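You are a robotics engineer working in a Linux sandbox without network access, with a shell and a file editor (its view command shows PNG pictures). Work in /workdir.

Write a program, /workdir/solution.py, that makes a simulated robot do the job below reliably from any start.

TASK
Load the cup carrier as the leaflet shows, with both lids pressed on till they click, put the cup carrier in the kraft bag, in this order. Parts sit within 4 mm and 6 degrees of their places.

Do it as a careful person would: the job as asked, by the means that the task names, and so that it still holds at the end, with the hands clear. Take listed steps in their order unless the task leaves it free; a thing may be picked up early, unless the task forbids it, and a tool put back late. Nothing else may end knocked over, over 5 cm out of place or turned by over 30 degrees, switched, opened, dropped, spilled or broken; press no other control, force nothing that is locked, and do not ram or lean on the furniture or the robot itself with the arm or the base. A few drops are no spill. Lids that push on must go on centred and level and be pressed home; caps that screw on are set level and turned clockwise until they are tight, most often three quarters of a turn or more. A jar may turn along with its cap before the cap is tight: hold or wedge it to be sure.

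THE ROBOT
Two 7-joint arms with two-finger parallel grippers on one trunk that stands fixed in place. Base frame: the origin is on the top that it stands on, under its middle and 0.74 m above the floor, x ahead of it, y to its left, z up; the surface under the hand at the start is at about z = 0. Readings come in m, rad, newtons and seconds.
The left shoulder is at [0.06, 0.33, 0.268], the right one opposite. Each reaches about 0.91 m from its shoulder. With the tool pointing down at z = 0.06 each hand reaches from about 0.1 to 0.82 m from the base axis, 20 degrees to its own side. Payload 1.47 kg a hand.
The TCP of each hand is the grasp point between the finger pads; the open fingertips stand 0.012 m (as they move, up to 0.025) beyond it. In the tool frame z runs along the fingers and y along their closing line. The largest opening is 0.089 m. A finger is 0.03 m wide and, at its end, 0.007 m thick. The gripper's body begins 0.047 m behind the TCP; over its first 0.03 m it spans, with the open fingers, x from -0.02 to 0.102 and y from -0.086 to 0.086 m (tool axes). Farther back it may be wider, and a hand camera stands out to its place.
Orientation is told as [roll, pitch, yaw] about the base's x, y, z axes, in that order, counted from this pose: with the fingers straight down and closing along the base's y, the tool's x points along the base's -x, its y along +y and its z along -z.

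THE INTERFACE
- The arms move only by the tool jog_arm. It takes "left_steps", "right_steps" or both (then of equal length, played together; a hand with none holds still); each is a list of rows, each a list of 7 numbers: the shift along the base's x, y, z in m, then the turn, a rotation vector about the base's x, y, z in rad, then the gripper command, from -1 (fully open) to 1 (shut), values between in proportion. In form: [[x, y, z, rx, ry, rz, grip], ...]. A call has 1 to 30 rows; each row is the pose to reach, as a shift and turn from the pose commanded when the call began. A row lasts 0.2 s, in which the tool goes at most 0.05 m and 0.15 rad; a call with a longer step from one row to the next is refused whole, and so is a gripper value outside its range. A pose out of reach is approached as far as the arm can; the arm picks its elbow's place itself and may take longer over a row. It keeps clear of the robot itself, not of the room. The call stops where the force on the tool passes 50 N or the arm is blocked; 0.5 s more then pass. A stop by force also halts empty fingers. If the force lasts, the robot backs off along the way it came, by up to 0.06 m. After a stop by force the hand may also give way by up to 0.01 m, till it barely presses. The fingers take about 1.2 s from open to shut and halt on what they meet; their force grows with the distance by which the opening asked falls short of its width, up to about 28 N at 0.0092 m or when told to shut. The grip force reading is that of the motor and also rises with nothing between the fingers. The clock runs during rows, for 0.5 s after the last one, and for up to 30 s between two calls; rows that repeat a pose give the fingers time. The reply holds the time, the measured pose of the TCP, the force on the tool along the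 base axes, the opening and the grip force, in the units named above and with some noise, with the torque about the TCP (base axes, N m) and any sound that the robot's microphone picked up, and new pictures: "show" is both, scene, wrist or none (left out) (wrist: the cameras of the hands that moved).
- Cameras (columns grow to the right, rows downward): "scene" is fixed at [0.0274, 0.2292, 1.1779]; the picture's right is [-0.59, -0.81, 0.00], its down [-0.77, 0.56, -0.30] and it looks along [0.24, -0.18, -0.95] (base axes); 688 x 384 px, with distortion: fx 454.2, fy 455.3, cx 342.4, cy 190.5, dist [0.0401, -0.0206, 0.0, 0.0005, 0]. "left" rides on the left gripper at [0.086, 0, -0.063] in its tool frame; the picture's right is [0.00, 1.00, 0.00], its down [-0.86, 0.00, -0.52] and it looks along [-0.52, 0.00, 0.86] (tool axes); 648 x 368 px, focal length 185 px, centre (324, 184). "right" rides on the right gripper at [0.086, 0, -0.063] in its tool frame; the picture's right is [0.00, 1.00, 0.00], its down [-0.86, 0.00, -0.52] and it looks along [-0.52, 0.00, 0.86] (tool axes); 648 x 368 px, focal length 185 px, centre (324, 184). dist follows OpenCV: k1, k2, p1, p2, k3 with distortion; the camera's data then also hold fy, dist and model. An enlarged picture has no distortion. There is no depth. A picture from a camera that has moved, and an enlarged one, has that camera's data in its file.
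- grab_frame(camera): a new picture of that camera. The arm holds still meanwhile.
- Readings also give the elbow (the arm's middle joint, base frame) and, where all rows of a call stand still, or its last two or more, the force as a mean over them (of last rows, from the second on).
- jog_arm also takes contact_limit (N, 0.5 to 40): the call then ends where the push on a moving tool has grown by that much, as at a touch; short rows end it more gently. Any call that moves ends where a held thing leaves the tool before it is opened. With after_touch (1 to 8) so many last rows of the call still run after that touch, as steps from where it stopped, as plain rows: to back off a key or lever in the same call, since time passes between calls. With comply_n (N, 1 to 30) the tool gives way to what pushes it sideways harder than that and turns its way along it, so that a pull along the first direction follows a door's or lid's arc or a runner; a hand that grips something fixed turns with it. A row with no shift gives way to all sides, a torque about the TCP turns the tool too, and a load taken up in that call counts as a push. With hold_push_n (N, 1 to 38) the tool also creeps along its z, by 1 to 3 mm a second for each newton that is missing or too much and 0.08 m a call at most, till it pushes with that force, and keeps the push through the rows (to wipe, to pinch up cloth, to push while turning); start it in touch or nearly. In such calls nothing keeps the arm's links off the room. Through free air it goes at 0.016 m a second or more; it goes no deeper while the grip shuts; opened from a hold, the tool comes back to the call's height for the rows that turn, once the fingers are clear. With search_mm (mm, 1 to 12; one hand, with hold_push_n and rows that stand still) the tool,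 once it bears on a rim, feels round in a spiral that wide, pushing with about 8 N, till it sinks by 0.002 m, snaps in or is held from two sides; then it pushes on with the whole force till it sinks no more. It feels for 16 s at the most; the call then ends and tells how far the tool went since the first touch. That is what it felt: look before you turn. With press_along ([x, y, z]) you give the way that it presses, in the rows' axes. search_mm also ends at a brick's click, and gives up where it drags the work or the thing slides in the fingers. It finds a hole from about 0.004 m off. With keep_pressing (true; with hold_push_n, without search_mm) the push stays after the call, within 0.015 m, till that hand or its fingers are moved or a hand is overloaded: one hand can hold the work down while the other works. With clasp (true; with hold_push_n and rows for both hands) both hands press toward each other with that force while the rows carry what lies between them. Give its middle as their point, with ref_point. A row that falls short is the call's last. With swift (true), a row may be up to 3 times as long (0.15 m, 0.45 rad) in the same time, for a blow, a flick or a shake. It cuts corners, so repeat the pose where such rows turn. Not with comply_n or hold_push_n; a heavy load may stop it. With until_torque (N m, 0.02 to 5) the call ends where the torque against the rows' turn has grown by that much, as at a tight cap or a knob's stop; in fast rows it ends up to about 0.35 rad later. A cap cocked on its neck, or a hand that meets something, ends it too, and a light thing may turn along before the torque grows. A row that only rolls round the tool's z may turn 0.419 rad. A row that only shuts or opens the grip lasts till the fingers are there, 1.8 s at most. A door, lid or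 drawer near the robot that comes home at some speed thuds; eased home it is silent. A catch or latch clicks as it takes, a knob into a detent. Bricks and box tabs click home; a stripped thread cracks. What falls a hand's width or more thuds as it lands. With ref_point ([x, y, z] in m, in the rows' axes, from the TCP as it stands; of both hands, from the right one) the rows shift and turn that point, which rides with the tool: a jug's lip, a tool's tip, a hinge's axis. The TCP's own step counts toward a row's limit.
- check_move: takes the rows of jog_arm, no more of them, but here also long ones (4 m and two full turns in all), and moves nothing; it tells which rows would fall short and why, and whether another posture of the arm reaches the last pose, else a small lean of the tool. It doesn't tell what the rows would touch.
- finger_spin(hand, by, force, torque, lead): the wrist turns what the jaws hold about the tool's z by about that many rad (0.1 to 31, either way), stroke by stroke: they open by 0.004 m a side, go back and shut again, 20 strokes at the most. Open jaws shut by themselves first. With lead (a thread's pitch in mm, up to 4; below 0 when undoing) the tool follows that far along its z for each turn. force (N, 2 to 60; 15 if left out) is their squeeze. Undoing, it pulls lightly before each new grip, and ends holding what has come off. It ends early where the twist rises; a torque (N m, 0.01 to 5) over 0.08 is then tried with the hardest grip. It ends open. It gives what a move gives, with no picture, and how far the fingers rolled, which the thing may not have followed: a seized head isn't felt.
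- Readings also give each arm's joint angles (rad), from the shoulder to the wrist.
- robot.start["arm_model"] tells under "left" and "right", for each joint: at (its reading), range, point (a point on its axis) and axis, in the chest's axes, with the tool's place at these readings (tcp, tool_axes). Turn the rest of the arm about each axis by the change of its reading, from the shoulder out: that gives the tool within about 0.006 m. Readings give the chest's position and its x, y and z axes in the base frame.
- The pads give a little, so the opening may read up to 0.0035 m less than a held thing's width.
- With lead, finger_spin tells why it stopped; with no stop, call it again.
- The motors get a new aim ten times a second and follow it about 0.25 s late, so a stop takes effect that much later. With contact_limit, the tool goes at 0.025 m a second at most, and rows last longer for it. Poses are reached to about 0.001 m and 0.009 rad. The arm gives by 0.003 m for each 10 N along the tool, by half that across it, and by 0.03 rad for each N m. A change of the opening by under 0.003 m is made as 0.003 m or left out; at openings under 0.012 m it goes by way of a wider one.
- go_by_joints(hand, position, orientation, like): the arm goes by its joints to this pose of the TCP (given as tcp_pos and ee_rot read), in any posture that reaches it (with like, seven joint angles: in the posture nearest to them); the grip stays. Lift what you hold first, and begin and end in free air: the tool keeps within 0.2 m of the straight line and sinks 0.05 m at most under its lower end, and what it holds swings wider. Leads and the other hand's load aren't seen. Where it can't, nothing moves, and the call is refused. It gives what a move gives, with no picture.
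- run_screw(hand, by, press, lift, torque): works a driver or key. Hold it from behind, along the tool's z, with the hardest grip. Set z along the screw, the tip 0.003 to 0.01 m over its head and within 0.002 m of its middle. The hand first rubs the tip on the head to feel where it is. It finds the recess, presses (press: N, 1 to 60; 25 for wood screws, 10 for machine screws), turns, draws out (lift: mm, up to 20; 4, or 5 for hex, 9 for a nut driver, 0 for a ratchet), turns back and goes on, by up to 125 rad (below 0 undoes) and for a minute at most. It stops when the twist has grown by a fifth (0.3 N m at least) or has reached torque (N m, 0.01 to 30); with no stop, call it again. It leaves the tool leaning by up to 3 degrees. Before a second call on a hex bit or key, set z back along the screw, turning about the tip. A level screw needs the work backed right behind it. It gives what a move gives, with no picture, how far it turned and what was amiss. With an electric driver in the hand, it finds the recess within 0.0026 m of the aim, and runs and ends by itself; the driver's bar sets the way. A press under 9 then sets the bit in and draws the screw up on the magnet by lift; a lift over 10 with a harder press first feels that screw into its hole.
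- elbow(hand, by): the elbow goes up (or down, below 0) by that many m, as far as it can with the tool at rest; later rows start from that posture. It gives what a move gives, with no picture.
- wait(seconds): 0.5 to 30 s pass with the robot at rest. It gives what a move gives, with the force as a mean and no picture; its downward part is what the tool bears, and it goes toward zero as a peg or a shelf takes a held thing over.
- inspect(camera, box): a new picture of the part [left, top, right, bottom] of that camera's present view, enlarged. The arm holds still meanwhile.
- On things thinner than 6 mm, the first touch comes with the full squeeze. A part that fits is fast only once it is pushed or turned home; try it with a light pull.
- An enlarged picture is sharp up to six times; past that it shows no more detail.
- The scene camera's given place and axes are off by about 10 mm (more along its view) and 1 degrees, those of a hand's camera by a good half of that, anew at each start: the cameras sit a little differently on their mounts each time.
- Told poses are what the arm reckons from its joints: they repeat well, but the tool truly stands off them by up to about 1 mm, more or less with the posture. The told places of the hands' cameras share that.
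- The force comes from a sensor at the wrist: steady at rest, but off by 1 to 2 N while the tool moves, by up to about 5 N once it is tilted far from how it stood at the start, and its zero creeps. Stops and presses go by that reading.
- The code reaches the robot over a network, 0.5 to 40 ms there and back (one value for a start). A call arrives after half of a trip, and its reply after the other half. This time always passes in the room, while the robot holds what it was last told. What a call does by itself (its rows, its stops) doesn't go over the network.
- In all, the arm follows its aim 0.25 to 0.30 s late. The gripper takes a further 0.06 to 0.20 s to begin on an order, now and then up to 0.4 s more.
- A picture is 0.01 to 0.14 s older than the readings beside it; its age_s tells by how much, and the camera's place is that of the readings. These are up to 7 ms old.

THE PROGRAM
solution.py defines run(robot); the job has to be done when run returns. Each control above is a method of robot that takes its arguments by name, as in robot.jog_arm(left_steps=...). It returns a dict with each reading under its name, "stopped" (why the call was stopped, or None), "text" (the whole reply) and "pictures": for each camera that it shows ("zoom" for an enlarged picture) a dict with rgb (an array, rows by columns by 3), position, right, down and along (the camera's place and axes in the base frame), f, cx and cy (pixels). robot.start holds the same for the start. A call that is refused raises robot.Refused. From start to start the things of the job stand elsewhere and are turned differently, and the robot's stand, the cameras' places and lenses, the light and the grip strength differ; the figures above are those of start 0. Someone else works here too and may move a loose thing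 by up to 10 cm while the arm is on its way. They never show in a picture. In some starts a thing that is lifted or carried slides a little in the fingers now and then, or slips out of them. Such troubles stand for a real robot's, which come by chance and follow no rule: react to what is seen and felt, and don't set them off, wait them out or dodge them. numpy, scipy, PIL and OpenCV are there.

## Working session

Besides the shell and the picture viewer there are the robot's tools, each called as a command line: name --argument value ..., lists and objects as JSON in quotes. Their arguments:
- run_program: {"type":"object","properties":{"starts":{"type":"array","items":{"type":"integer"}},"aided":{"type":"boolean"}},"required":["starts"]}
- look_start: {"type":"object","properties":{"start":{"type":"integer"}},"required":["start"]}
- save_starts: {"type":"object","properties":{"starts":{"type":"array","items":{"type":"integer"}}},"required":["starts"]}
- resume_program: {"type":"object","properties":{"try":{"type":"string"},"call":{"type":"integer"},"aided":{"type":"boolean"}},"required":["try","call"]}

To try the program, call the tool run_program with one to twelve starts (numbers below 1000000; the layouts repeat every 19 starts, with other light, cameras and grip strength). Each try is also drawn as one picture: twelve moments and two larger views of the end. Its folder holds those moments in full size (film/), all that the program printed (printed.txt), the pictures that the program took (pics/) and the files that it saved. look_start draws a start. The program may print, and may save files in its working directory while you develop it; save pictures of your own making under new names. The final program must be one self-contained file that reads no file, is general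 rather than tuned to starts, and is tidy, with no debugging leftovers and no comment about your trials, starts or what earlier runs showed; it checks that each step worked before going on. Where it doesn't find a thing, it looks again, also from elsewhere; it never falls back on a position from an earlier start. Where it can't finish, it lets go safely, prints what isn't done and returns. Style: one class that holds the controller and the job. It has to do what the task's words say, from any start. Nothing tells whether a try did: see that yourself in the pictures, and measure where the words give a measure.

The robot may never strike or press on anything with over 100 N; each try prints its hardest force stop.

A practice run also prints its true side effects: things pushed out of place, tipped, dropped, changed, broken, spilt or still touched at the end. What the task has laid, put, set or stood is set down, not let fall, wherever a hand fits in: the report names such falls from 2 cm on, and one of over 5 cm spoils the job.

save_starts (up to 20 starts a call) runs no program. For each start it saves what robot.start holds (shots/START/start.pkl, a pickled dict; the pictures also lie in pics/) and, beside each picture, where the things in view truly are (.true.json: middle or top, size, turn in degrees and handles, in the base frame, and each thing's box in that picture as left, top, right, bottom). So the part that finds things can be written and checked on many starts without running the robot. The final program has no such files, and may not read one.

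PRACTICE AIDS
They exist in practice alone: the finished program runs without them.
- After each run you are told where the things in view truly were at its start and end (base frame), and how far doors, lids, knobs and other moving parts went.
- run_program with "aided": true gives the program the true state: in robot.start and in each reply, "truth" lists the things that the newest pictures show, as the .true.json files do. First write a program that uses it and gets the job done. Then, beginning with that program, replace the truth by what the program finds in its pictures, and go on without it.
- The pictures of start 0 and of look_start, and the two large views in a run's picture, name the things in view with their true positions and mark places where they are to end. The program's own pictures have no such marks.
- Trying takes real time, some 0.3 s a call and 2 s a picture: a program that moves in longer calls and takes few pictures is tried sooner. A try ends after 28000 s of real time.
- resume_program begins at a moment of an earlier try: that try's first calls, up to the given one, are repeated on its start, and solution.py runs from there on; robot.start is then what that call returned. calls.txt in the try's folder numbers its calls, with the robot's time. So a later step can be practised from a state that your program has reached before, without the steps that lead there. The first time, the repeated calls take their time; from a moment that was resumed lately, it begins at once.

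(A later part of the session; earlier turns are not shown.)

run_program --starts '[199,200,201,202,203,204,205,206,207,208]'

```text
start 199: the program ran to its end; ended at 603 s after 429 calls; force stops 0; side effects: none; picture: runs/099_start199/film.png
truly, at the start (base frame, m): cup carrier middle [0.32, -0.163, 0.089], turned -18.0 degrees; black tea cup middle [0.13, 0.096, 0.058], turned 106.0 degrees; syrup vial middle [0.466, 0.288, 0.035], turned -145.0 degrees; green tea cup middle [0.272, 0.108, 0.058], turned 107.0 degrees; syrup vial middle [0.485, 0.233, 0.035], turned -135.0 degrees; paper-wrapped straw middle [0.317, 0.228, 0.08], turned -90.0 degrees; paper-wrapped straw middle [0.267, 0.228, 0.08], turned -90.0 degrees; napkin bundle middle [0.192, 0.228, 0.05], turned -180.0 degrees; sip lid middle [0.352, 0.336, 0.01], turned -130.0 degrees; sip lid middle [0.026, 0.226, 0.01], turned 107.0 degrees; kraft bag middle [0.259, -0.41, 0.075]
truly, at the end (base frame, m): cup carrier middle [0.261, -0.411, 0.089], turned -91.0 degrees; black tea cup middle [0.245, -0.359, 0.07], turned -136.0 degrees; syrup vial middle [0.297, -0.461, 0.047], turned 139.0 degrees; green tea cup middle [0.244, -0.463, 0.07], turned -14.0 degrees; syrup vial middle [0.298, -0.362, 0.047], turned -121.0 degrees; paper-wrapped straw middle [0.298, -0.491, 0.087], turned 177.0 degrees; paper-wrapped straw middle [0.3, -0.331, 0.087], turned -76.0 degrees; napkin bundle middle [0.299, -0.412, 0.057], turned -91.0 degrees; sip lid middle [0.244, -0.463, 0.132], turned 49.0 degrees; sip lid middle [0.245, -0.359, 0.132], turned 135.0 degrees; kraft bag middle [0.261, -0.409, 0.07]

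start 200: the program ran to its end; ended at 586 s after 414 calls; force stops 0; side effects: none; picture: runs/099_start200/film.png
truly, at the start (base frame, m): cup carrier middle [0.189, -0.148, 0.089], turned 74.0 degrees; black tea cup middle [0.345, -0.001, 0.058], turned 6.0 degrees; syrup vial middle [0.166, 0.313, 0.035], turned 154.0 degrees; green tea cup middle [0.413, 0.236, 0.058], turned 28.0 degrees; syrup vial middle [0.106, 0.05, 0.035], turned 164.0 degrees; paper-wrapped straw middle [0.293, 0.249, 0.08], turned -85.0 degrees; paper-wrapped straw middle [0.243, 0.245, 0.08], turned -85.0 degrees; napkin bundle middle [0.168, 0.238, 0.05], turned -175.0 degrees; sip lid middle [0.326, 0.11, 0.01], turned 15.0 degrees; sip lid middle [0.396, 0.383, 0.01], turned -28.0 degrees; kraft bag middle [0.259, -0.41, 0.075]
truly, at the end (base frame, m): cup carrier middle [0.267, -0.41, 0.089], turned -90.0 degrees; black tea cup middle [0.249, -0.359, 0.07], turned 51.0 degrees; syrup vial middle [0.303, -0.362, 0.047], turned 169.0 degrees; green tea cup middle [0.251, -0.463, 0.07], turned 44.0 degrees; syrup vial middle [0.305, -0.459, 0.047], turned 74.0 degrees; paper-wrapped straw middle [0.304, -0.329, 0.087], turned -75.0 degrees; paper-wrapped straw middle [0.304, -0.491, 0.087], turned 30.0 degrees; napkin bundle middle [0.305, -0.41, 0.057], turned -90.0 degrees; sip lid middle [0.249, -0.359, 0.132], turned 75.0 degrees; sip lid middle [0.251, -0.463, 0.132], turned 3.0 degrees; kraft bag middle [0.257, -0.41, 0.075]

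start 201: the program ran to its end; ended at 582 s after 416 calls; force stops 0; side effects: none; picture: runs/099_start201/film.png
truly, at the start (base frame, m): cup carrier middle [0.228, 0.077, 0.089], turned -47.0 degrees; black tea cup middle [0.245, 0.263, 0.058], turned 172.0 degrees; syrup vial middle [0.437, 0.378, 0.035], turned -9.0 degrees; green tea cup middle [0.373, 0.624, 0.058], turned -21.0 degrees; syrup vial middle [0.018, 0.601, 0.035], turned -83.0 degrees; paper-wrapped straw middle [0.35, 0.42, 0.08], turned -108.0 degrees; paper-wrapped straw middle [0.302, 0.435, 0.08], turned -108.0 degrees; napkin bundle middle [0.231, 0.458, 0.05], turned 162.0 degrees; sip lid middle [0.347, 0.337, 0.01], turned -175.0 degrees; sip lid middle [0.352, 0.246, 0.01], turned 175.0 degrees; kraft bag middle [0.259, -0.21, 0.075]
truly, at the end (base frame, m): cup carrier middle [0.267, -0.211, 0.089], turned -90.0 degrees; black tea cup middle [0.25, -0.157, 0.07], turned 155.0 degrees; syrup vial middle [0.304, -0.161, 0.047], turned 171.0 degrees; green tea cup middle [0.25, -0.262, 0.07], turned 114.0 degrees; syrup vial middle [0.303, -0.259, 0.047], turned 97.0 degrees; paper-wrapped straw middle [0.304, -0.129, 0.087], turned 150.0 degrees; paper-wrapped straw middle [0.303, -0.291, 0.087], turned -120.0 degrees; napkin bundle middle [0.305, -0.211, 0.057], turned 90.0 degrees; sip lid middle [0.25, -0.262, 0.132], turned 50.0 degrees; sip lid middle [0.25, -0.157, 0.132], turned 69.0 degrees; kraft bag middle [0.255, -0.209, 0.071]

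start 202: the program ran to its end; ended at 674 s after 446 calls; force stops 0; side effects: none; picture: runs/099_start202/film.png
truly, at the start (base frame, m): cup carrier middle [0.287, -0.255, 0.089], turned 128.0 degrees; black tea cup middle [0.278, -0.087, 0.058], turned -111.0 degrees; syrup vial middle [0.387, 0.254, 0.035], turned -139.0 degrees; syrup vial middle [0.31, 0.237, 0.035], turned -160.0 degrees; paper-wrapped straw middle [0.376, 0.142, 0.08], turned -75.0 degrees; paper-wrapped straw middle [0.328, 0.128, 0.08], turned -75.0 degrees; napkin bundle middle [0.255, 0.109, 0.05], turned -165.0 degrees; sip lid middle [0.089, -0.165, 0.01], turned -157.0 degrees; sip lid middle [0.119, 0.044, 0.01], turned -6.0 degrees; kraft bag middle [0.259, -0.51, 0.075]
truly, at the end (base frame, m): cup carrier middle [0.268, -0.51, 0.089], turned -89.0 degrees; black tea cup middle [0.251, -0.458, 0.07], turned -141.0 degrees; syrup vial middle [0.306, -0.558, 0.047], turned 146.0 degrees; green tea cup middle [0.252, -0.563, 0.07], turned -79.0 degrees; syrup vial middle [0.305, -0.461, 0.047], turned 51.0 degrees; paper-wrapped straw middle [0.304, -0.429, 0.087], turned -105.0 degrees; paper-wrapped straw middle [0.306, -0.59, 0.087], turned -149.0 degrees; napkin bundle middle [0.306, -0.509, 0.057], turned -89.0 degrees; sip lid middle [0.251, -0.458, 0.132], turned 53.0 degrees; sip lid middle [0.252, -0.563, 0.132], turned 70.0 degrees; kraft bag middle [0.256, -0.511, 0.071]

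start 203: the program ran to its end; ended at 814 s after 517 calls; force stops 0; side effects: none; picture: runs/099_start203/film.png
truly, at the start (base frame, m): cup carrier middle [0.264, 0.013, 0.089], turned -171.0 degrees; black tea cup middle [0.386, 0.186, 0.058], turned -62.0 degrees; syrup vial middle [0.12, 0.574, 0.035], turned 135.0 degrees; green tea cup middle [0.26, 0.252, 0.058], turned -32.0 degrees; syrup vial middle [0.381, 0.425, 0.035], turned 130.0 degrees; paper-wrapped straw middle [0.287, 0.444, 0.08], turned -69.0 degrees; paper-wrapped straw middle [0.241, 0.426, 0.08], turned -69.0 degrees; napkin bundle middle [0.17, 0.399, 0.05], turned -159.0 degrees; sip lid middle [0.061, 0.158, 0.01], turned 154.0 degrees; sip lid middle [0.233, 0.561, 0.01], turned -73.0 degrees; kraft bag middle [0.259, -0.21, 0.075]
truly, at the end (base frame, m): cup carrier middle [0.268, -0.21, 0.089], turned -90.0 degrees; black tea cup middle [0.251, -0.158, 0.07], turned -31.0 degrees; syrup vial middle [0.305, -0.16, 0.047], turned 178.0 degrees; green tea cup middle [0.251, -0.262, 0.07], turned 149.0 degrees; syrup vial middle [0.304, -0.259, 0.047], turned -4.0 degrees; paper-wrapped straw middle [0.305, -0.13, 0.087], turned 60.0 degrees; paper-wrapped straw middle [0.305, -0.289, 0.087], turned 84.0 degrees; napkin bundle middle [0.304, -0.209, 0.057], turned 90.0 degrees; sip lid middle [0.251, -0.262, 0.132], turned 170.0 degrees; sip lid middle [0.251, -0.158, 0.132], turned -162.0 degrees; kraft bag middle [0.26, -0.21, 0.07]

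start 204: the program ran to its end; ended at 603 s after 419 calls; force stops 0; side effects: none; picture: runs/099_start204/film.png
truly, at the start (base frame, m): cup carrier middle [0.147, -0.124, 0.089], turned -70.0 degrees; black tea cup middle [0.356, -0.148, 0.058], turned -57.0 degrees; syrup vial middle [0.409, 0.314, 0.035], turned 92.0 degrees; green tea cup middle [0.4, 0.098, 0.058], turned -91.0 degrees; syrup vial middle [0.158, 0.175, 0.035], turned 84.0 degrees; paper-wrapped straw middle [0.346, 0.248, 0.08], turned -88.0 degrees; paper-wrapped straw middle [0.296, 0.246, 0.08], turned -88.0 degrees; napkin bundle middle [0.221, 0.244, 0.05], turned -178.0 degrees; sip lid middle [0.24, 0.091, 0.01], turned -64.0 degrees; sip lid middle [0.242, 0.346, 0.01], turned -102.0 degrees; kraft bag middle [0.259, -0.41, 0.075]; leaflet middle [0.563, -0.078, 0.133], turned -92.0 degrees
truly, at the end (base frame, m): cup carrier middle [0.267, -0.41, 0.089], turned -90.0 degrees; black tea cup middle [0.249, -0.359, 0.07], turned -86.0 degrees; syrup vial middle [0.304, -0.459, 0.047], turned 33.0 degrees; green tea cup middle [0.25, -0.461, 0.07], turned -61.0 degrees; syrup vial middle [0.305, -0.36, 0.047], turned -156.0 degrees; paper-wrapped straw middle [0.303, -0.329, 0.087], turned 60.0 degrees; paper-wrapped straw middle [0.303, -0.49, 0.087], turned -135.0 degrees; napkin bundle middle [0.306, -0.41, 0.057], turned -90.0 degrees; sip lid middle [0.25, -0.461, 0.132], turned -154.0 degrees; sip lid middle [0.249, -0.359, 0.132], turned -132.0 degrees; kraft bag middle [0.257, -0.411, 0.071]

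start 205: the program ran to its end; ended at 733 s after 525 calls; force stops 0; side effects: none; picture: runs/099_start205/film.png
truly, at the start (base frame, m): cup carrier middle [0.263, 0.04, 0.089], turned 14.0 degrees; black tea cup middle [0.247, 0.243, 0.058], turned -111.0 degrees; syrup vial middle [0.198, 0.162, 0.035], turned -136.0 degrees; green tea cup middle [0.21, 0.573, 0.058], turned -101.0 degrees; syrup vial middle [0.283, 0.525, 0.035], turned 47.0 degrees; paper-wrapped straw middle [0.423, 0.398, 0.08], turned -84.0 degrees; paper-wrapped straw middle [0.373, 0.393, 0.08], turned -84.0 degrees; napkin bundle middle [0.299, 0.384, 0.05], turned -174.0 degrees; sip lid middle [0.409, 0.18, 0.01], turned -40.0 degrees; sip lid middle [0.131, 0.434, 0.01], turned 46.0 degrees; kraft bag middle [0.259, -0.21, 0.075]
truly, at the end (base frame, m): cup carrier middle [0.268, -0.21, 0.089], turned -90.0 degrees; black tea cup middle [0.253, -0.158, 0.07], turned 99.0 degrees; syrup vial middle [0.305, -0.162, 0.047], turned 4.0 degrees; green tea cup middle [0.251, -0.262, 0.07], turned 169.0 degrees; syrup vial middle [0.304, -0.259, 0.047], turned 88.0 degrees; paper-wrapped straw middle [0.306, -0.131, 0.087], turned 31.0 degrees; paper-wrapped straw middle [0.304, -0.291, 0.087], turned 90.0 degrees; napkin bundle middle [0.305, -0.21, 0.057], turned -90.0 degrees; sip lid middle [0.253, -0.158, 0.132], turned -174.0 degrees; sip lid middle [0.251, -0.262, 0.132], turned -104.0 degrees; kraft bag middle [0.257, -0.209, 0.071]

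start 206: the program ran to its end; ended at 589 s after 422 calls; force stops 0; side effects: none; picture: runs/099_start206/film.png
truly, at the start (base frame, m): cup carrier middle [0.228, 0.124, 0.089], turned -20.0 degrees; black tea cup middle [0.317, 0.302, 0.058], turned -23.0 degrees; syrup vial middle [0.17, 0.686, 0.035], turned 77.0 degrees; green tea cup middle [0.346, 0.521, 0.058], turned 14.0 degrees; syrup vial middle [0.339, 0.388, 0.035], turned -17.0 degrees; paper-wrapped straw middle [0.269, 0.51, 0.08], turned -89.0 degrees; paper-wrapped straw middle [0.219, 0.509, 0.08], turned -89.0 degrees; napkin bundle middle [0.144, 0.508, 0.05], turned -179.0 degrees; sip lid middle [0.213, 0.359, 0.01], turned -163.0 degrees; sip lid middle [-0.008, 0.576, 0.01], turned -157.0 degrees; kraft bag middle [0.259, -0.11, 0.075]
truly, at the end (base frame, m): cup carrier middle [0.266, -0.109, 0.089], turned -90.0 degrees; black tea cup middle [0.249, -0.056, 0.07], turned 115.0 degrees; syrup vial middle [0.303, -0.158, 0.047], turned -102.0 degrees; green tea cup middle [0.25, -0.161, 0.07], turned -127.0 degrees; syrup vial middle [0.302, -0.06, 0.047], turned -168.0 degrees; paper-wrapped straw middle [0.303, -0.028, 0.087], turned -2.0 degrees; paper-wrapped straw middle [0.303, -0.19, 0.087], turned -135.0 degrees; napkin bundle middle [0.302, -0.11, 0.057], turned 90.0 degrees; sip lid middle [0.25, -0.161, 0.132], turned 92.0 degrees; sip lid middle [0.249, -0.056, 0.132], turned 8.0 degrees; kraft bag middle [0.261, -0.113, 0.071]
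truly, parts that move: light switch rocker turns from -7 (shut) to 7 (open) degrees: 7 at the start, 7 to 7 on the way, 7 at the end

start 207: the program ran to its end; ended at 656 s after 440 calls; force stops 0; side effects: none; picture: runs/099_start207/film.png
truly, at the start (base frame, m): cup carrier middle [0.094, -0.202, 0.089], turned 3.0 degrees; black tea cup middle [0.269, -0.034, 0.058], turned -148.0 degrees; syrup vial middle [0.402, 0.242, 0.035], turned 128.0 degrees; green tea cup middle [0.203, 0.234, 0.058], turned 52.0 degrees; syrup vial middle [0.057, 0.137, 0.035], turned 116.0 degrees; paper-wrapped straw middle [0.375, 0.077, 0.08], turned -111.0 degrees; paper-wrapped straw middle [0.328, 0.094, 0.08], turned -111.0 degrees; napkin bundle middle [0.258, 0.121, 0.05], turned 159.0 degrees; sip lid middle [0.115, -0.001, 0.01], turned 41.0 degrees; sip lid middle [0.321, -0.267, 0.01], turned 32.0 degrees; kraft bag middle [0.259, -0.51, 0.075]
truly, at the end (base frame, m): cup carrier middle [0.268, -0.511, 0.089], turned -90.0 degrees; black tea cup middle [0.252, -0.459, 0.07], turned 167.0 degrees; syrup vial middle [0.305, -0.462, 0.047], turned -158.0 degrees; green tea cup middle [0.251, -0.562, 0.07], turned -53.0 degrees; syrup vial middle [0.305, -0.56, 0.047], turned 72.0 degrees; paper-wrapped straw middle [0.305, -0.431, 0.087], turned 45.0 degrees; paper-wrapped straw middle [0.305, -0.591, 0.087], turned 45.0 degrees; napkin bundle middle [0.305, -0.511, 0.057], turned 90.0 degrees; sip lid middle [0.252, -0.459, 0.132], turned -95.0 degrees; sip lid middle [0.251, -0.562, 0.132], turned -57.0 degrees; kraft bag middle [0.256, -0.509, 0.071]

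start 208: the program ran to its end; ended at 581 s after 415 calls; force stops 0; side effects: none; picture: runs/099_start208/film.png
truly, at the start (base frame, m): cup carrier middle [0.248, -0.187, 0.089], turned -77.0 degrees; black tea cup middle [0.333, 0.263, 0.058], turned -107.0 degrees; syrup vial middle [0.211, 0.322, 0.035], turned 61.0 degrees; green tea cup middle [0.406, -0.103, 0.058], turned -57.0 degrees; syrup vial middle [0.169, 0.045, 0.035], turned 152.0 degrees; paper-wrapped straw middle [0.345, 0.132, 0.08], turned -90.0 degrees; paper-wrapped straw middle [0.295, 0.132, 0.08], turned -90.0 degrees; napkin bundle middle [0.22, 0.131, 0.05], turned -180.0 degrees; sip lid middle [0.351, 0.022, 0.01], turned 127.0 degrees; sip lid middle [0.071, 0.156, 0.01], turned -178.0 degrees; kraft bag middle [0.259, -0.51, 0.075]
truly, at the end (base frame, m): cup carrier middle [0.268, -0.51, 0.089], turned -90.0 degrees; black tea cup middle [0.25, -0.458, 0.07], turned 118.0 degrees; syrup vial middle [0.305, -0.461, 0.047], turned 136.0 degrees; green tea cup middle [0.25, -0.562, 0.07], turned -102.0 degrees; syrup vial middle [0.305, -0.559, 0.047], turned -178.0 degrees; paper-wrapped straw middle [0.305, -0.43, 0.087], turned -135.0 degrees; paper-wrapped straw middle [0.305, -0.59, 0.087], turned -150.0 degrees; napkin bundle middle [0.305, -0.51, 0.057], turned -90.0 degrees; sip lid middle [0.25, -0.562, 0.132], turned -9.0 degrees; sip lid middle [0.25, -0.458, 0.132], turned -149.0 degrees; kraft bag middle [0.26, -0.51, 0.071]
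```

```bash
cd /workdir && cp solution.py dev/solution_run099.py && ls runs/099_start199 && for s in 199 200 201 202 203 204 205 206 207 208; do echo "== $s: $(wc -c < runs/099_start$s/printed.txt) bytes printed"; cat runs/099_start$s/printed.txt; done; head -20 runs/099_start203/calls.txt | cut -c1-220; ls /tmp/*.py | head -50
```

```text
calls.txt
film
film.png
pics
printed.txt
solution.py
== 199: 0 bytes printed
== 200: 0 bytes printed
== 201: 0 bytes printed
== 202: 0 bytes printed
== 203: 0 bytes printed
== 204: 0 bytes printed
== 205: 0 bytes printed
== 206: 0 bytes printed
== 207: 0 bytes printed
== 208: 0 bytes printed
1 3.8 s go_by_joints
2 5.8 s go_by_joints
3 6.8 s wait
4 6.9 s grab_frame
5 8.8 s go_by_joints
6 9.8 s wait
7 9.9 s grab_frame
8 12.5 s go_by_joints
9 13.6 s wait
10 13.6 s grab_frame
11 15.7 s go_by_joints
12 16.7 s wait
13 16.8 s grab_frame
14 18.9 s go_by_joints
15 20.0 s wait
16 20.0 s grab_frame
17 22.5 s go_by_joints
18 23.6 s wait
19 23.6 s grab_frame
20 25.7 s go_by_joints
/tmp/b.py
/tmp/before_wrap.py
/tmp/bg.py
/tmp/cov_base.py
/tmp/e.py
/tmp/e1.py
/tmp/e2.py
/tmp/e3.py
/tmp/e4.py
/tmp/e5.py
/tmp/e6.py
/tmp/e7.py
/tmp/e8.py
/tmp/fin.py
/tmp/mont.py
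/tmp/n.py
/tmp/n2.py
/tmp/p1.py
/tmp/p2.py
/tmp/p3.py
/tmp/r1.py
/tmp/r2.py
/tmp/reg.py
/tmp/s.py
/tmp/sol_mc.py
/tmp/t1.py
/tmp/t10.py
/tmp/t11.py
/tmp/t12.py
/tmp/t2.py
/tmp/t20.py
/tmp/t21.py
/tmp/t22.py
/tmp/t3.py
/tmp/t30.py
/tmp/t31.py
/tmp/t32.py
/tmp/t33.py
/tmp/t34.py
/tmp/t35.py
/tmp/t36.py
/tmp/t37.py
/tmp/t38.py
/tmp/t39.py
/tmp/t4.py
/tmp/t40.py
/tmp/t41.py
/tmp/t42.py
/tmp/t5.py
/tmp/t50.py
```

View /workdir/runs/099_start203/film.png

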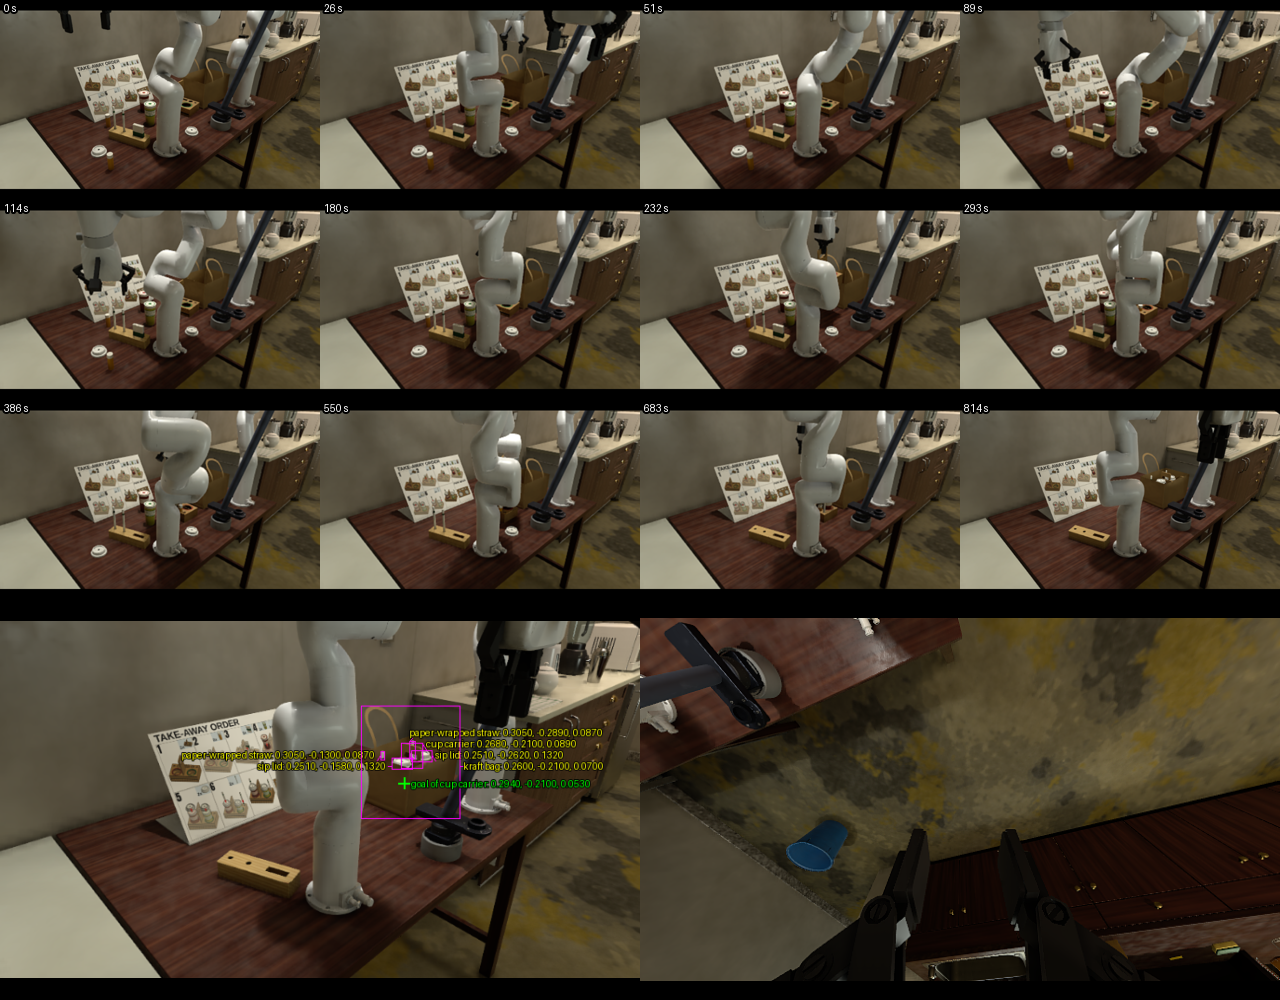

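```bash
cd /workdir && cat > /tmp/rec.py <<'E'
import sys,re
m={'go_by_joints':'G','wait':'w','grab_frame':'f','inspect':'i','jog_arm':'j','check_move':'c','elbow':'e'}
for d in sys.argv[1:]:
    L=[l.split() for l in open(f'runs/{d}/calls.txt') if l.strip()]
    s=''.join(m.get(l[3],'?') for l in L)
    print(d,len(s),[(x.start()+1,x.end(),L[x.start()][1]) for x in re.finditer(r'(G+wfi+){3,}',s)])
    if len(sys.argv)<=4:
        for k in range(0,len(s),100): print('%4d'%(k+1),s[k:k+100])
E
python /tmp/rec.py $(cd runs; ls -d 099_*); python /tmp/rec.py 099_start203 099_start205 099_start208;  python /tmp/rec.py 099_start202 099_start207 099_start199; cat /tmp/mont.py
```

```text
099_start199 429 [(350, 373, '477.5')]
099_start200 414 [(351, 374, '479.9')]
099_start201 416 [(350, 376, '463.0')]
099_start202 446 [(383, 406, '566.3')]
099_start203 516 [(268, 287, '437.9'), (450, 476, '693.4')]
099_start204 419 [(352, 379, '487.8')]
099_start205 525 [(110, 129, '166.1'), (301, 320, '418.7'), (409, 436, '546.3')]
099_start206 422 [(355, 381, '468.1')]
099_start207 440 [(375, 398, '536.0')]
099_start208 415 [(352, 375, '476.4')]
099_start203 516 [(268, 287, '437.9'), (450, 476, '693.4')]
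   1 GGwfGwfGwfGwfGwfGwfGwfGwfGwfGwfGGGGGGGwfGwfGwfGwfGwfGwfGwfGwfGwfGwfGwfGwfGwfGwfGwfGwfGwfGwfGwfGwfjGw
 101 fijwfijjjGGwfiijjjjjwfijGwfijwfijjjjjjwfijjjwfijjjjwfijGwfijwfijjjGwfiijjjjjwfijGwfijwfijjjGGwfijjjj
 201 wfijGwfijwfijjjGwfiijjjjjwfijGwfijwfijjjGGwfiijjjjjwfijGwfijwfijjjjGwfiGwfiGwfiGwfiGwfiGGjGGGGwfijwf
 301 ijjjGwfiijjjjjwfiGGGjGwfijwfijjjGwfiijwjjwjwjwjjjwfiGGGjGGGwfijwfijjjGwfiijwjjwjwjwjjjwfiGGGjGGwfijw
 401 fijjjGwfiijjjjjwfijGwfijwfijjjGwfiijjjjjwfijGwfijGwfiGGGGwfiGwfiGwfiGwfiGwfijjGwfijwfijjjjjjjjwfijjj
 501 jwfijGwfijGwfiGG
099_start205 525 [(110, 129, '166.1'), (301, 320, '418.7'), (409, 436, '546.3')]
   1 GGGwfGwfGwfGwfGwfGwfGwfGwfGwfGwfGGGGGwfGwfGwfGwfGwfGwfGwfGwfGwfGwfGwfGwfGwfGwfGwfGwfGwfGwfGwfGwfjGwf
 101 ijwfijjjjGwfiGwfiGwfiGwfiGwfijGwfijwfijjjGwfiijjjjjwfijGwfijwfijjjGwfiijjjjjwfijGwfijwfijjjGwfiijjjj
 201 jwfijGwfijwfijjjGwfiijjjjjwfijGGwfijwfijjjGwfiijjjjjwfijGwfijwfijjjGwfiijwjjwjwjwjjjwfijGwfijwfijjjj
 301 GwfiGwfiGwfiGwfiGwfijGwfijwfijjjGwfiijwjjwjwjwjjjwfijGwfijwfijjjGwfiijjjjjwfijGwfijwfijjjGwfiijjjjjw
 401 fijGwfijGwfiGGGGGwfiGwfiGwfiGwfiGwfijjGwfijwfijjjjjjjjwfijjjjwfijGwfijGwfijjjjjjjGwfijGwfijjjjjjjGwf
 501 ijjjjjjjGwfijjjjjjjGwfiGG
099_start208 415 [(352, 375, '476.4')]
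   1 GGGwfGwfGwfGwfGwfGwfGwfGwfGwfGwfGGGGGwfGwfGwfGwfGwfGwfGwfGwfGwfGwfGwfGwfGwfGwfGwfGwfGwfGwfGwfGwfjGGw
 101 fijwfijjjGwfiijjjjjwfijGGwfijwfijjjGwfiijjjjjwfijGwfijwfijjjGGwfiijjjjjwfijGwfijwfijjjGwfiijjjjjwfij
 201 GwfijwfijjjGGwfiijjjjjwfijGwfijwfijjjGwfiijwjjwjwjwjjjwfiGGGjGGGGwfijwfijjjGwfiijwjjwjwjwjjjwfijGwfi
 301 jwfijjjGwfiijjjjjwfijGwfijwfijjjGwfiijjjjjwfijGwfijGwfiGwfiGwfiGwfiGwfiGwfijjGwfijwfijjjjjjjjwfijjjj
 401 wfijGwfijGwfiGG
099_start202 446 [(383, 406, '566.3')]
   1 GGGwfGwfGwfGwfGwfGwfGwfGwfGwfGwfGGGGwfGwfGwfGwfGwfGwfGwfGwfGwfGwfGwfGwfGwfGwfGwfGwfGwfGwfGwfGwfjGwfi
 101 jwfijjjGwfiijjjjjwfiGGGjGGGwfijwfijjjGwfiijjjjjwfijGwfijwfijjjjjwfijjjjwfijGwfijwfijjjGGwfiijjjjjwfi
 201 jGwfijwfijjjGGwfiijjjjjwfijGGwfijwfijjjGwfiijjjjjwfiGGjGGGwfijwfijjjGGwfiijwjjwjwjwjjjwfijGwfijwfijj
 301 jGwfiijwjjwjwjwjjjwfijGwfijwfijjjGwfiijjjjjwfiGGGjGGGwfijwfijjjGwfiijjjjjwfijGwfijGwfiGwfiGwfiGwfiGw
 401 fiGwfijjGwfijwfijjjjjjjjwfijjjjwfijGwfijGwfiGG
099_start207 440 [(375, 398, '536.0')]
   1 GGGwfGwfGwfGwfGwfGwfGwfGwfGwfGwfGGGGGwfGwfGwfGwfGwfGwfGwfGwfGwfGwfGwfGwfGwfGwfGwfGwfGwfGwfGwfGwfjGGw
 101 fijwfijjjGwfiijjjjjwfijGwfijwfijjjGGwfiijjjjjwfijGwfijwfijjjGwfiijjjjjwfiGGGjGGwfijwfijjjjjjjwfijjjj
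 201 wfijGwfijwfijjjGGwfiijjjjjwfijGwfijwfijjjGwfiijjjjjwfijGwfijwfijjjGwfiijwjjwjwjwjjjwfijGwfijwfijjjGw
 301 fiijwjjwjwjwjjjwfijGwfijwfijjjGwfiijjjjjwfijGwfijwfijjjGwfiijjjjjwfijGwfijGwfiGwfiGwfiGwfiGwfiGwfijj
 401 GwfijwfijjjjjjjjjjwfijjjjwfijGwfijGwfiGG
099_start199 429 [(350, 373, '477.5')]
   1 GGGwfGwfGwfGwfGwfGwfGwfGwfGwfGwfGGGGGwfGwfGwfGwfGwfGwfGwfGwfGwfGwfGwfGwfGwfGwfGwfGwfGwfGwfGwfGwfjGwf
 101 ijwfijjjGGwfiijjjjjwfijGGwfijwfijjjGwfiijjjjjwfijGwfijwfijjjGwfiijjjjjwfijGwfijwfijjjGwfiijjjjjwfijG
 201 wfijwfijjjGwfiijjjjjwfijGwfijwfijjjGwfiijwjjwjwjwjjjwfiGGGjGGGGwfijwfijjjGwfiijwjjwjwjwjjjwfijGwfijw
 301 fijjjGwfiijjjjjwfijGwfijwfijjjGwfiijjjjjwfijGwfijGwfiGwfiGwfiGwfiGwfiGwfijjGwfijwfijjjjjjjjwfijjjjwf
 401 ijGwfijGwfijGwfijjjjjjjGwfiGG
import sys,glob,os
from PIL import Image, ImageDraw
def pics(d):
    L=[l.split() for l in open(d+'/calls.txt')]
    shots=[int(l[0]) for l in L if l[3] in('grab_frame','inspect')]
    files=[f for f in sorted(glob.glob(d+'/pics/*.png')) if not os.path.basename(f).startswith('000')]
    return L,[(c,f) for c,f in zip(shots,files) if 'zoom' not in f]
rows=[a.split(':') for a in sys.argv[1:]]
W,H=400,227
im=Image.new('RGB',(W*4,H*len(rows)))
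for r,(d,at) in enumerate(rows):
    d=glob.glob('runs/'+d)[0]; at=int(at); L,P=pics(d)
    k=next(i for i,(c,f) in enumerate(P) if c>=at)
    for i,(c,f) in enumerate(P[k-2:k+2]):
        p=Image.open(f).convert('RGB').resize((W,H))
        ImageDraw.Draw(p).text((4,4),d[-3:]+' call %d'%c,fill=(255,255,0))
        im.paste(p,(i*W,r*H))
    print(d[-3:],' '.join('%s:%s(%.1f)'%(l[0],l[3][:4],float(l[1])-float(p[1])) for p,l in zip(L[at-14:at],L[at-13:at+1])))
im.save('/tmp/m.png')
```

```bash
cd /workdir && cat > /tmp/chk099.py <<'E'
import numpy as np
# start: carrier(x,y,yaw), black, green, vials, straws, napkin(x,y,yaw), lids, bag
D={
199:((.261,-.411,-91),(.245,-.359),(.244,-.463),[(.297,-.461),(.298,-.362)],[(.298,-.491),(.3,-.331)],(.299,-.412,-91),[(.244,-.463),(.245,-.359)]),
200:((.267,-.41,-90),(.249,-.359),(.251,-.463),[(.303,-.362),(.305,-.459)],[(.304,-.329),(.304,-.491)],(.305,-.41,-90),[(.249,-.359),(.251,-.463)]),
201:((.267,-.211,-90),(.25,-.157),(.25,-.262),[(.304,-.161),(.303,-.259)],[(.304,-.129),(.303,-.291)],(.305,-.211,90),[(.25,-.262),(.25,-.157)]),
202:((.268,-.51,-89),(.251,-.458),(.252,-.563),[(.306,-.558),(.305,-.461)],[(.304,-.429),(.306,-.59)],(.306,-.509,-89),[(.251,-.458),(.252,-.563)]),
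203:((.268,-.21,-90),(.251,-.158),(.251,-.262),[(.305,-.16),(.304,-.259)],[(.305,-.13),(.305,-.289)],(.304,-.209,90),[(.251,-.262),(.251,-.158)]),
204:((.267,-.41,-90),(.249,-.359),(.25,-.461),[(.304,-.459),(.305,-.36)],[(.303,-.329),(.303,-.49)],(.306,-.41,-90),[(.25,-.461),(.249,-.359)]),
205:((.268,-.21,-90),(.253,-.158),(.251,-.262),[(.305,-.162),(.304,-.259)],[(.306,-.131),(.304,-.291)],(.305,-.21,-90),[(.253,-.158),(.251,-.262)]),
206:((.266,-.109,-90),(.249,-.056),(.25,-.161),[(.303,-.158),(.302,-.06)],[(.303,-.028),(.303,-.19)],(.302,-.11,90),[(.25,-.161),(.249,-.056)]),
207:((.268,-.511,-90),(.252,-.459),(.251,-.562),[(.305,-.462),(.305,-.56)],[(.305,-.431),(.305,-.591)],(.305,-.511,90),[(.252,-.459),(.251,-.562)]),
208:((.268,-.51,-90),(.25,-.458),(.25,-.562),[(.305,-.461),(.305,-.559)],[(.305,-.43),(.305,-.59)],(.305,-.51,-90),[(.25,-.562),(.25,-.458)]),
}
for s,(c,b,g,v,st,n,l) in D.items():
    a=np.radians(c[2]);R=np.array([[np.cos(a),-np.sin(a)],[np.sin(a),np.cos(a)]])
    loc=lambda p:R.T@(np.array(p[:2])-c[:2])
    e=lambda p,seats:min(np.linalg.norm(loc(p)-q) for q in seats)*1e3
    errs=[e(b,[(-.0515,-.0175)]),e(g,[(.0515,-.0175)])]+[e(p,[(.049,.036),(-.049,.036)]) for p in v]+[e(p,[(.08,.036),(-.08,.036)]) for p in st]+[e(n,[(0,.036)])]+[e(p,[loc(b),loc(g)]) for p in l]
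    print(s,np.round(errs,1),'max %.1f'%max(errs),'napkin turn',(n[2]-c[2]+90)%180-90)
E
python /tmp/chk099.py
```

```text
199 [0.6 1.6 0.9 0.7 2.5 1.7 2.  0.  0. ] max 2.5 napkin turn 0
200 [0.7 2.1 1.  2.  1.4 1.4 2.  0.  0. ] max 2.1 napkin turn 0
201 [2.5 0.7 1.4 1.  2.2 0.  2.  0.  0. ] max 2.5 napkin turn 0
202 [1.6 1.3 1.2 2.  1.5 0.9 2.  0.  0. ] max 2.0 napkin turn 0
203 [0.7 0.7 1.4 0.  1.  1.4 1.  0.  0. ] max 1.4 napkin turn 0
204 [0.7 0.7 1.  2.2 1.  0.  3.  0.  0. ] max 3.0 napkin turn 0
205 [2.5 0.7 1.4 0.  2.2 1.  1.  0.  0. ] max 2.5 napkin turn 0
206 [1.6 1.6 1.  0.  1.4 1.4 1.  0.  0. ] max 1.6 napkin turn 0
207 [1.6 0.7 1.  1.  1.  1.  1.  0.  0. ] max 1.6 napkin turn 0
208 [0.7 0.7 1.  1.  1.  1.  1.  0.  0. ] max 1.0 napkin turn 0
```

```bash
cd /workdir && python /tmp/mont.py 099_start203:268 099_start205:110 099_start205:301 099_start205:470 099_start205:505 099_start199:422
```

```text
203 256:go_b(2.1) 257:wait(1.1) 258:grab(0.0) 259:insp(0.1) 260:jog_(2.2) 261:wait(1.0) 262:grab(0.1) 263:insp(0.0) 264:jog_(2.4) 265:jog_(1.6) 266:jog_(1.3) 267:jog_(1.4) 268:go_b(2.1) 269:wait(1.1)
205 98:go_b(3.3) 99:wait(1.0) 100:grab(0.0) 101:insp(0.1) 102:jog_(2.2) 103:wait(1.0) 104:grab(0.0) 105:insp(0.1) 106:jog_(2.3) 107:jog_(1.6) 108:jog_(1.7) 109:jog_(1.1) 110:go_b(3.0) 111:wait(1.0)
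205 289:go_b(1.8) 290:wait(1.0) 291:grab(0.0) 292:insp(0.0) 293:jog_(2.6) 294:wait(1.0) 295:grab(0.0) 296:insp(0.1) 297:jog_(2.3) 298:jog_(1.8) 299:jog_(2.7) 300:jog_(0.8) 301:go_b(2.5) 302:wait(1.0)
205 458:jog_(3.8) 459:jog_(8.7) 460:jog_(1.3) 461:jog_(2.6) 462:wait(1.0) 463:grab(0.0) 464:insp(0.0) 465:jog_(2.6) 466:go_b(3.4) 467:wait(1.0) 468:grab(0.0) 469:insp(0.0) 470:jog_(2.5) 471:go_b(3.3)
205 493:jog_(1.3) 494:jog_(1.4) 495:jog_(1.3) 496:jog_(1.8) 497:jog_(2.5) 498:go_b(0.9) 499:wait(1.0) 500:grab(0.0) 501:insp(0.0) 502:jog_(2.1) 503:jog_(2.4) 504:jog_(1.5) 505:jog_(1.4) 506:jog_(1.5)
199 410:grab(0.0) 411:insp(0.0) 412:jog_(2.1) 413:go_b(2.0) 414:wait(1.0) 415:grab(0.0) 416:insp(0.1) 417:jog_(2.1) 418:jog_(2.1) 419:jog_(1.6) 420:jog_(1.5) 421:jog_(1.6) 422:jog_(1.7) 423:jog_(1.7)
```

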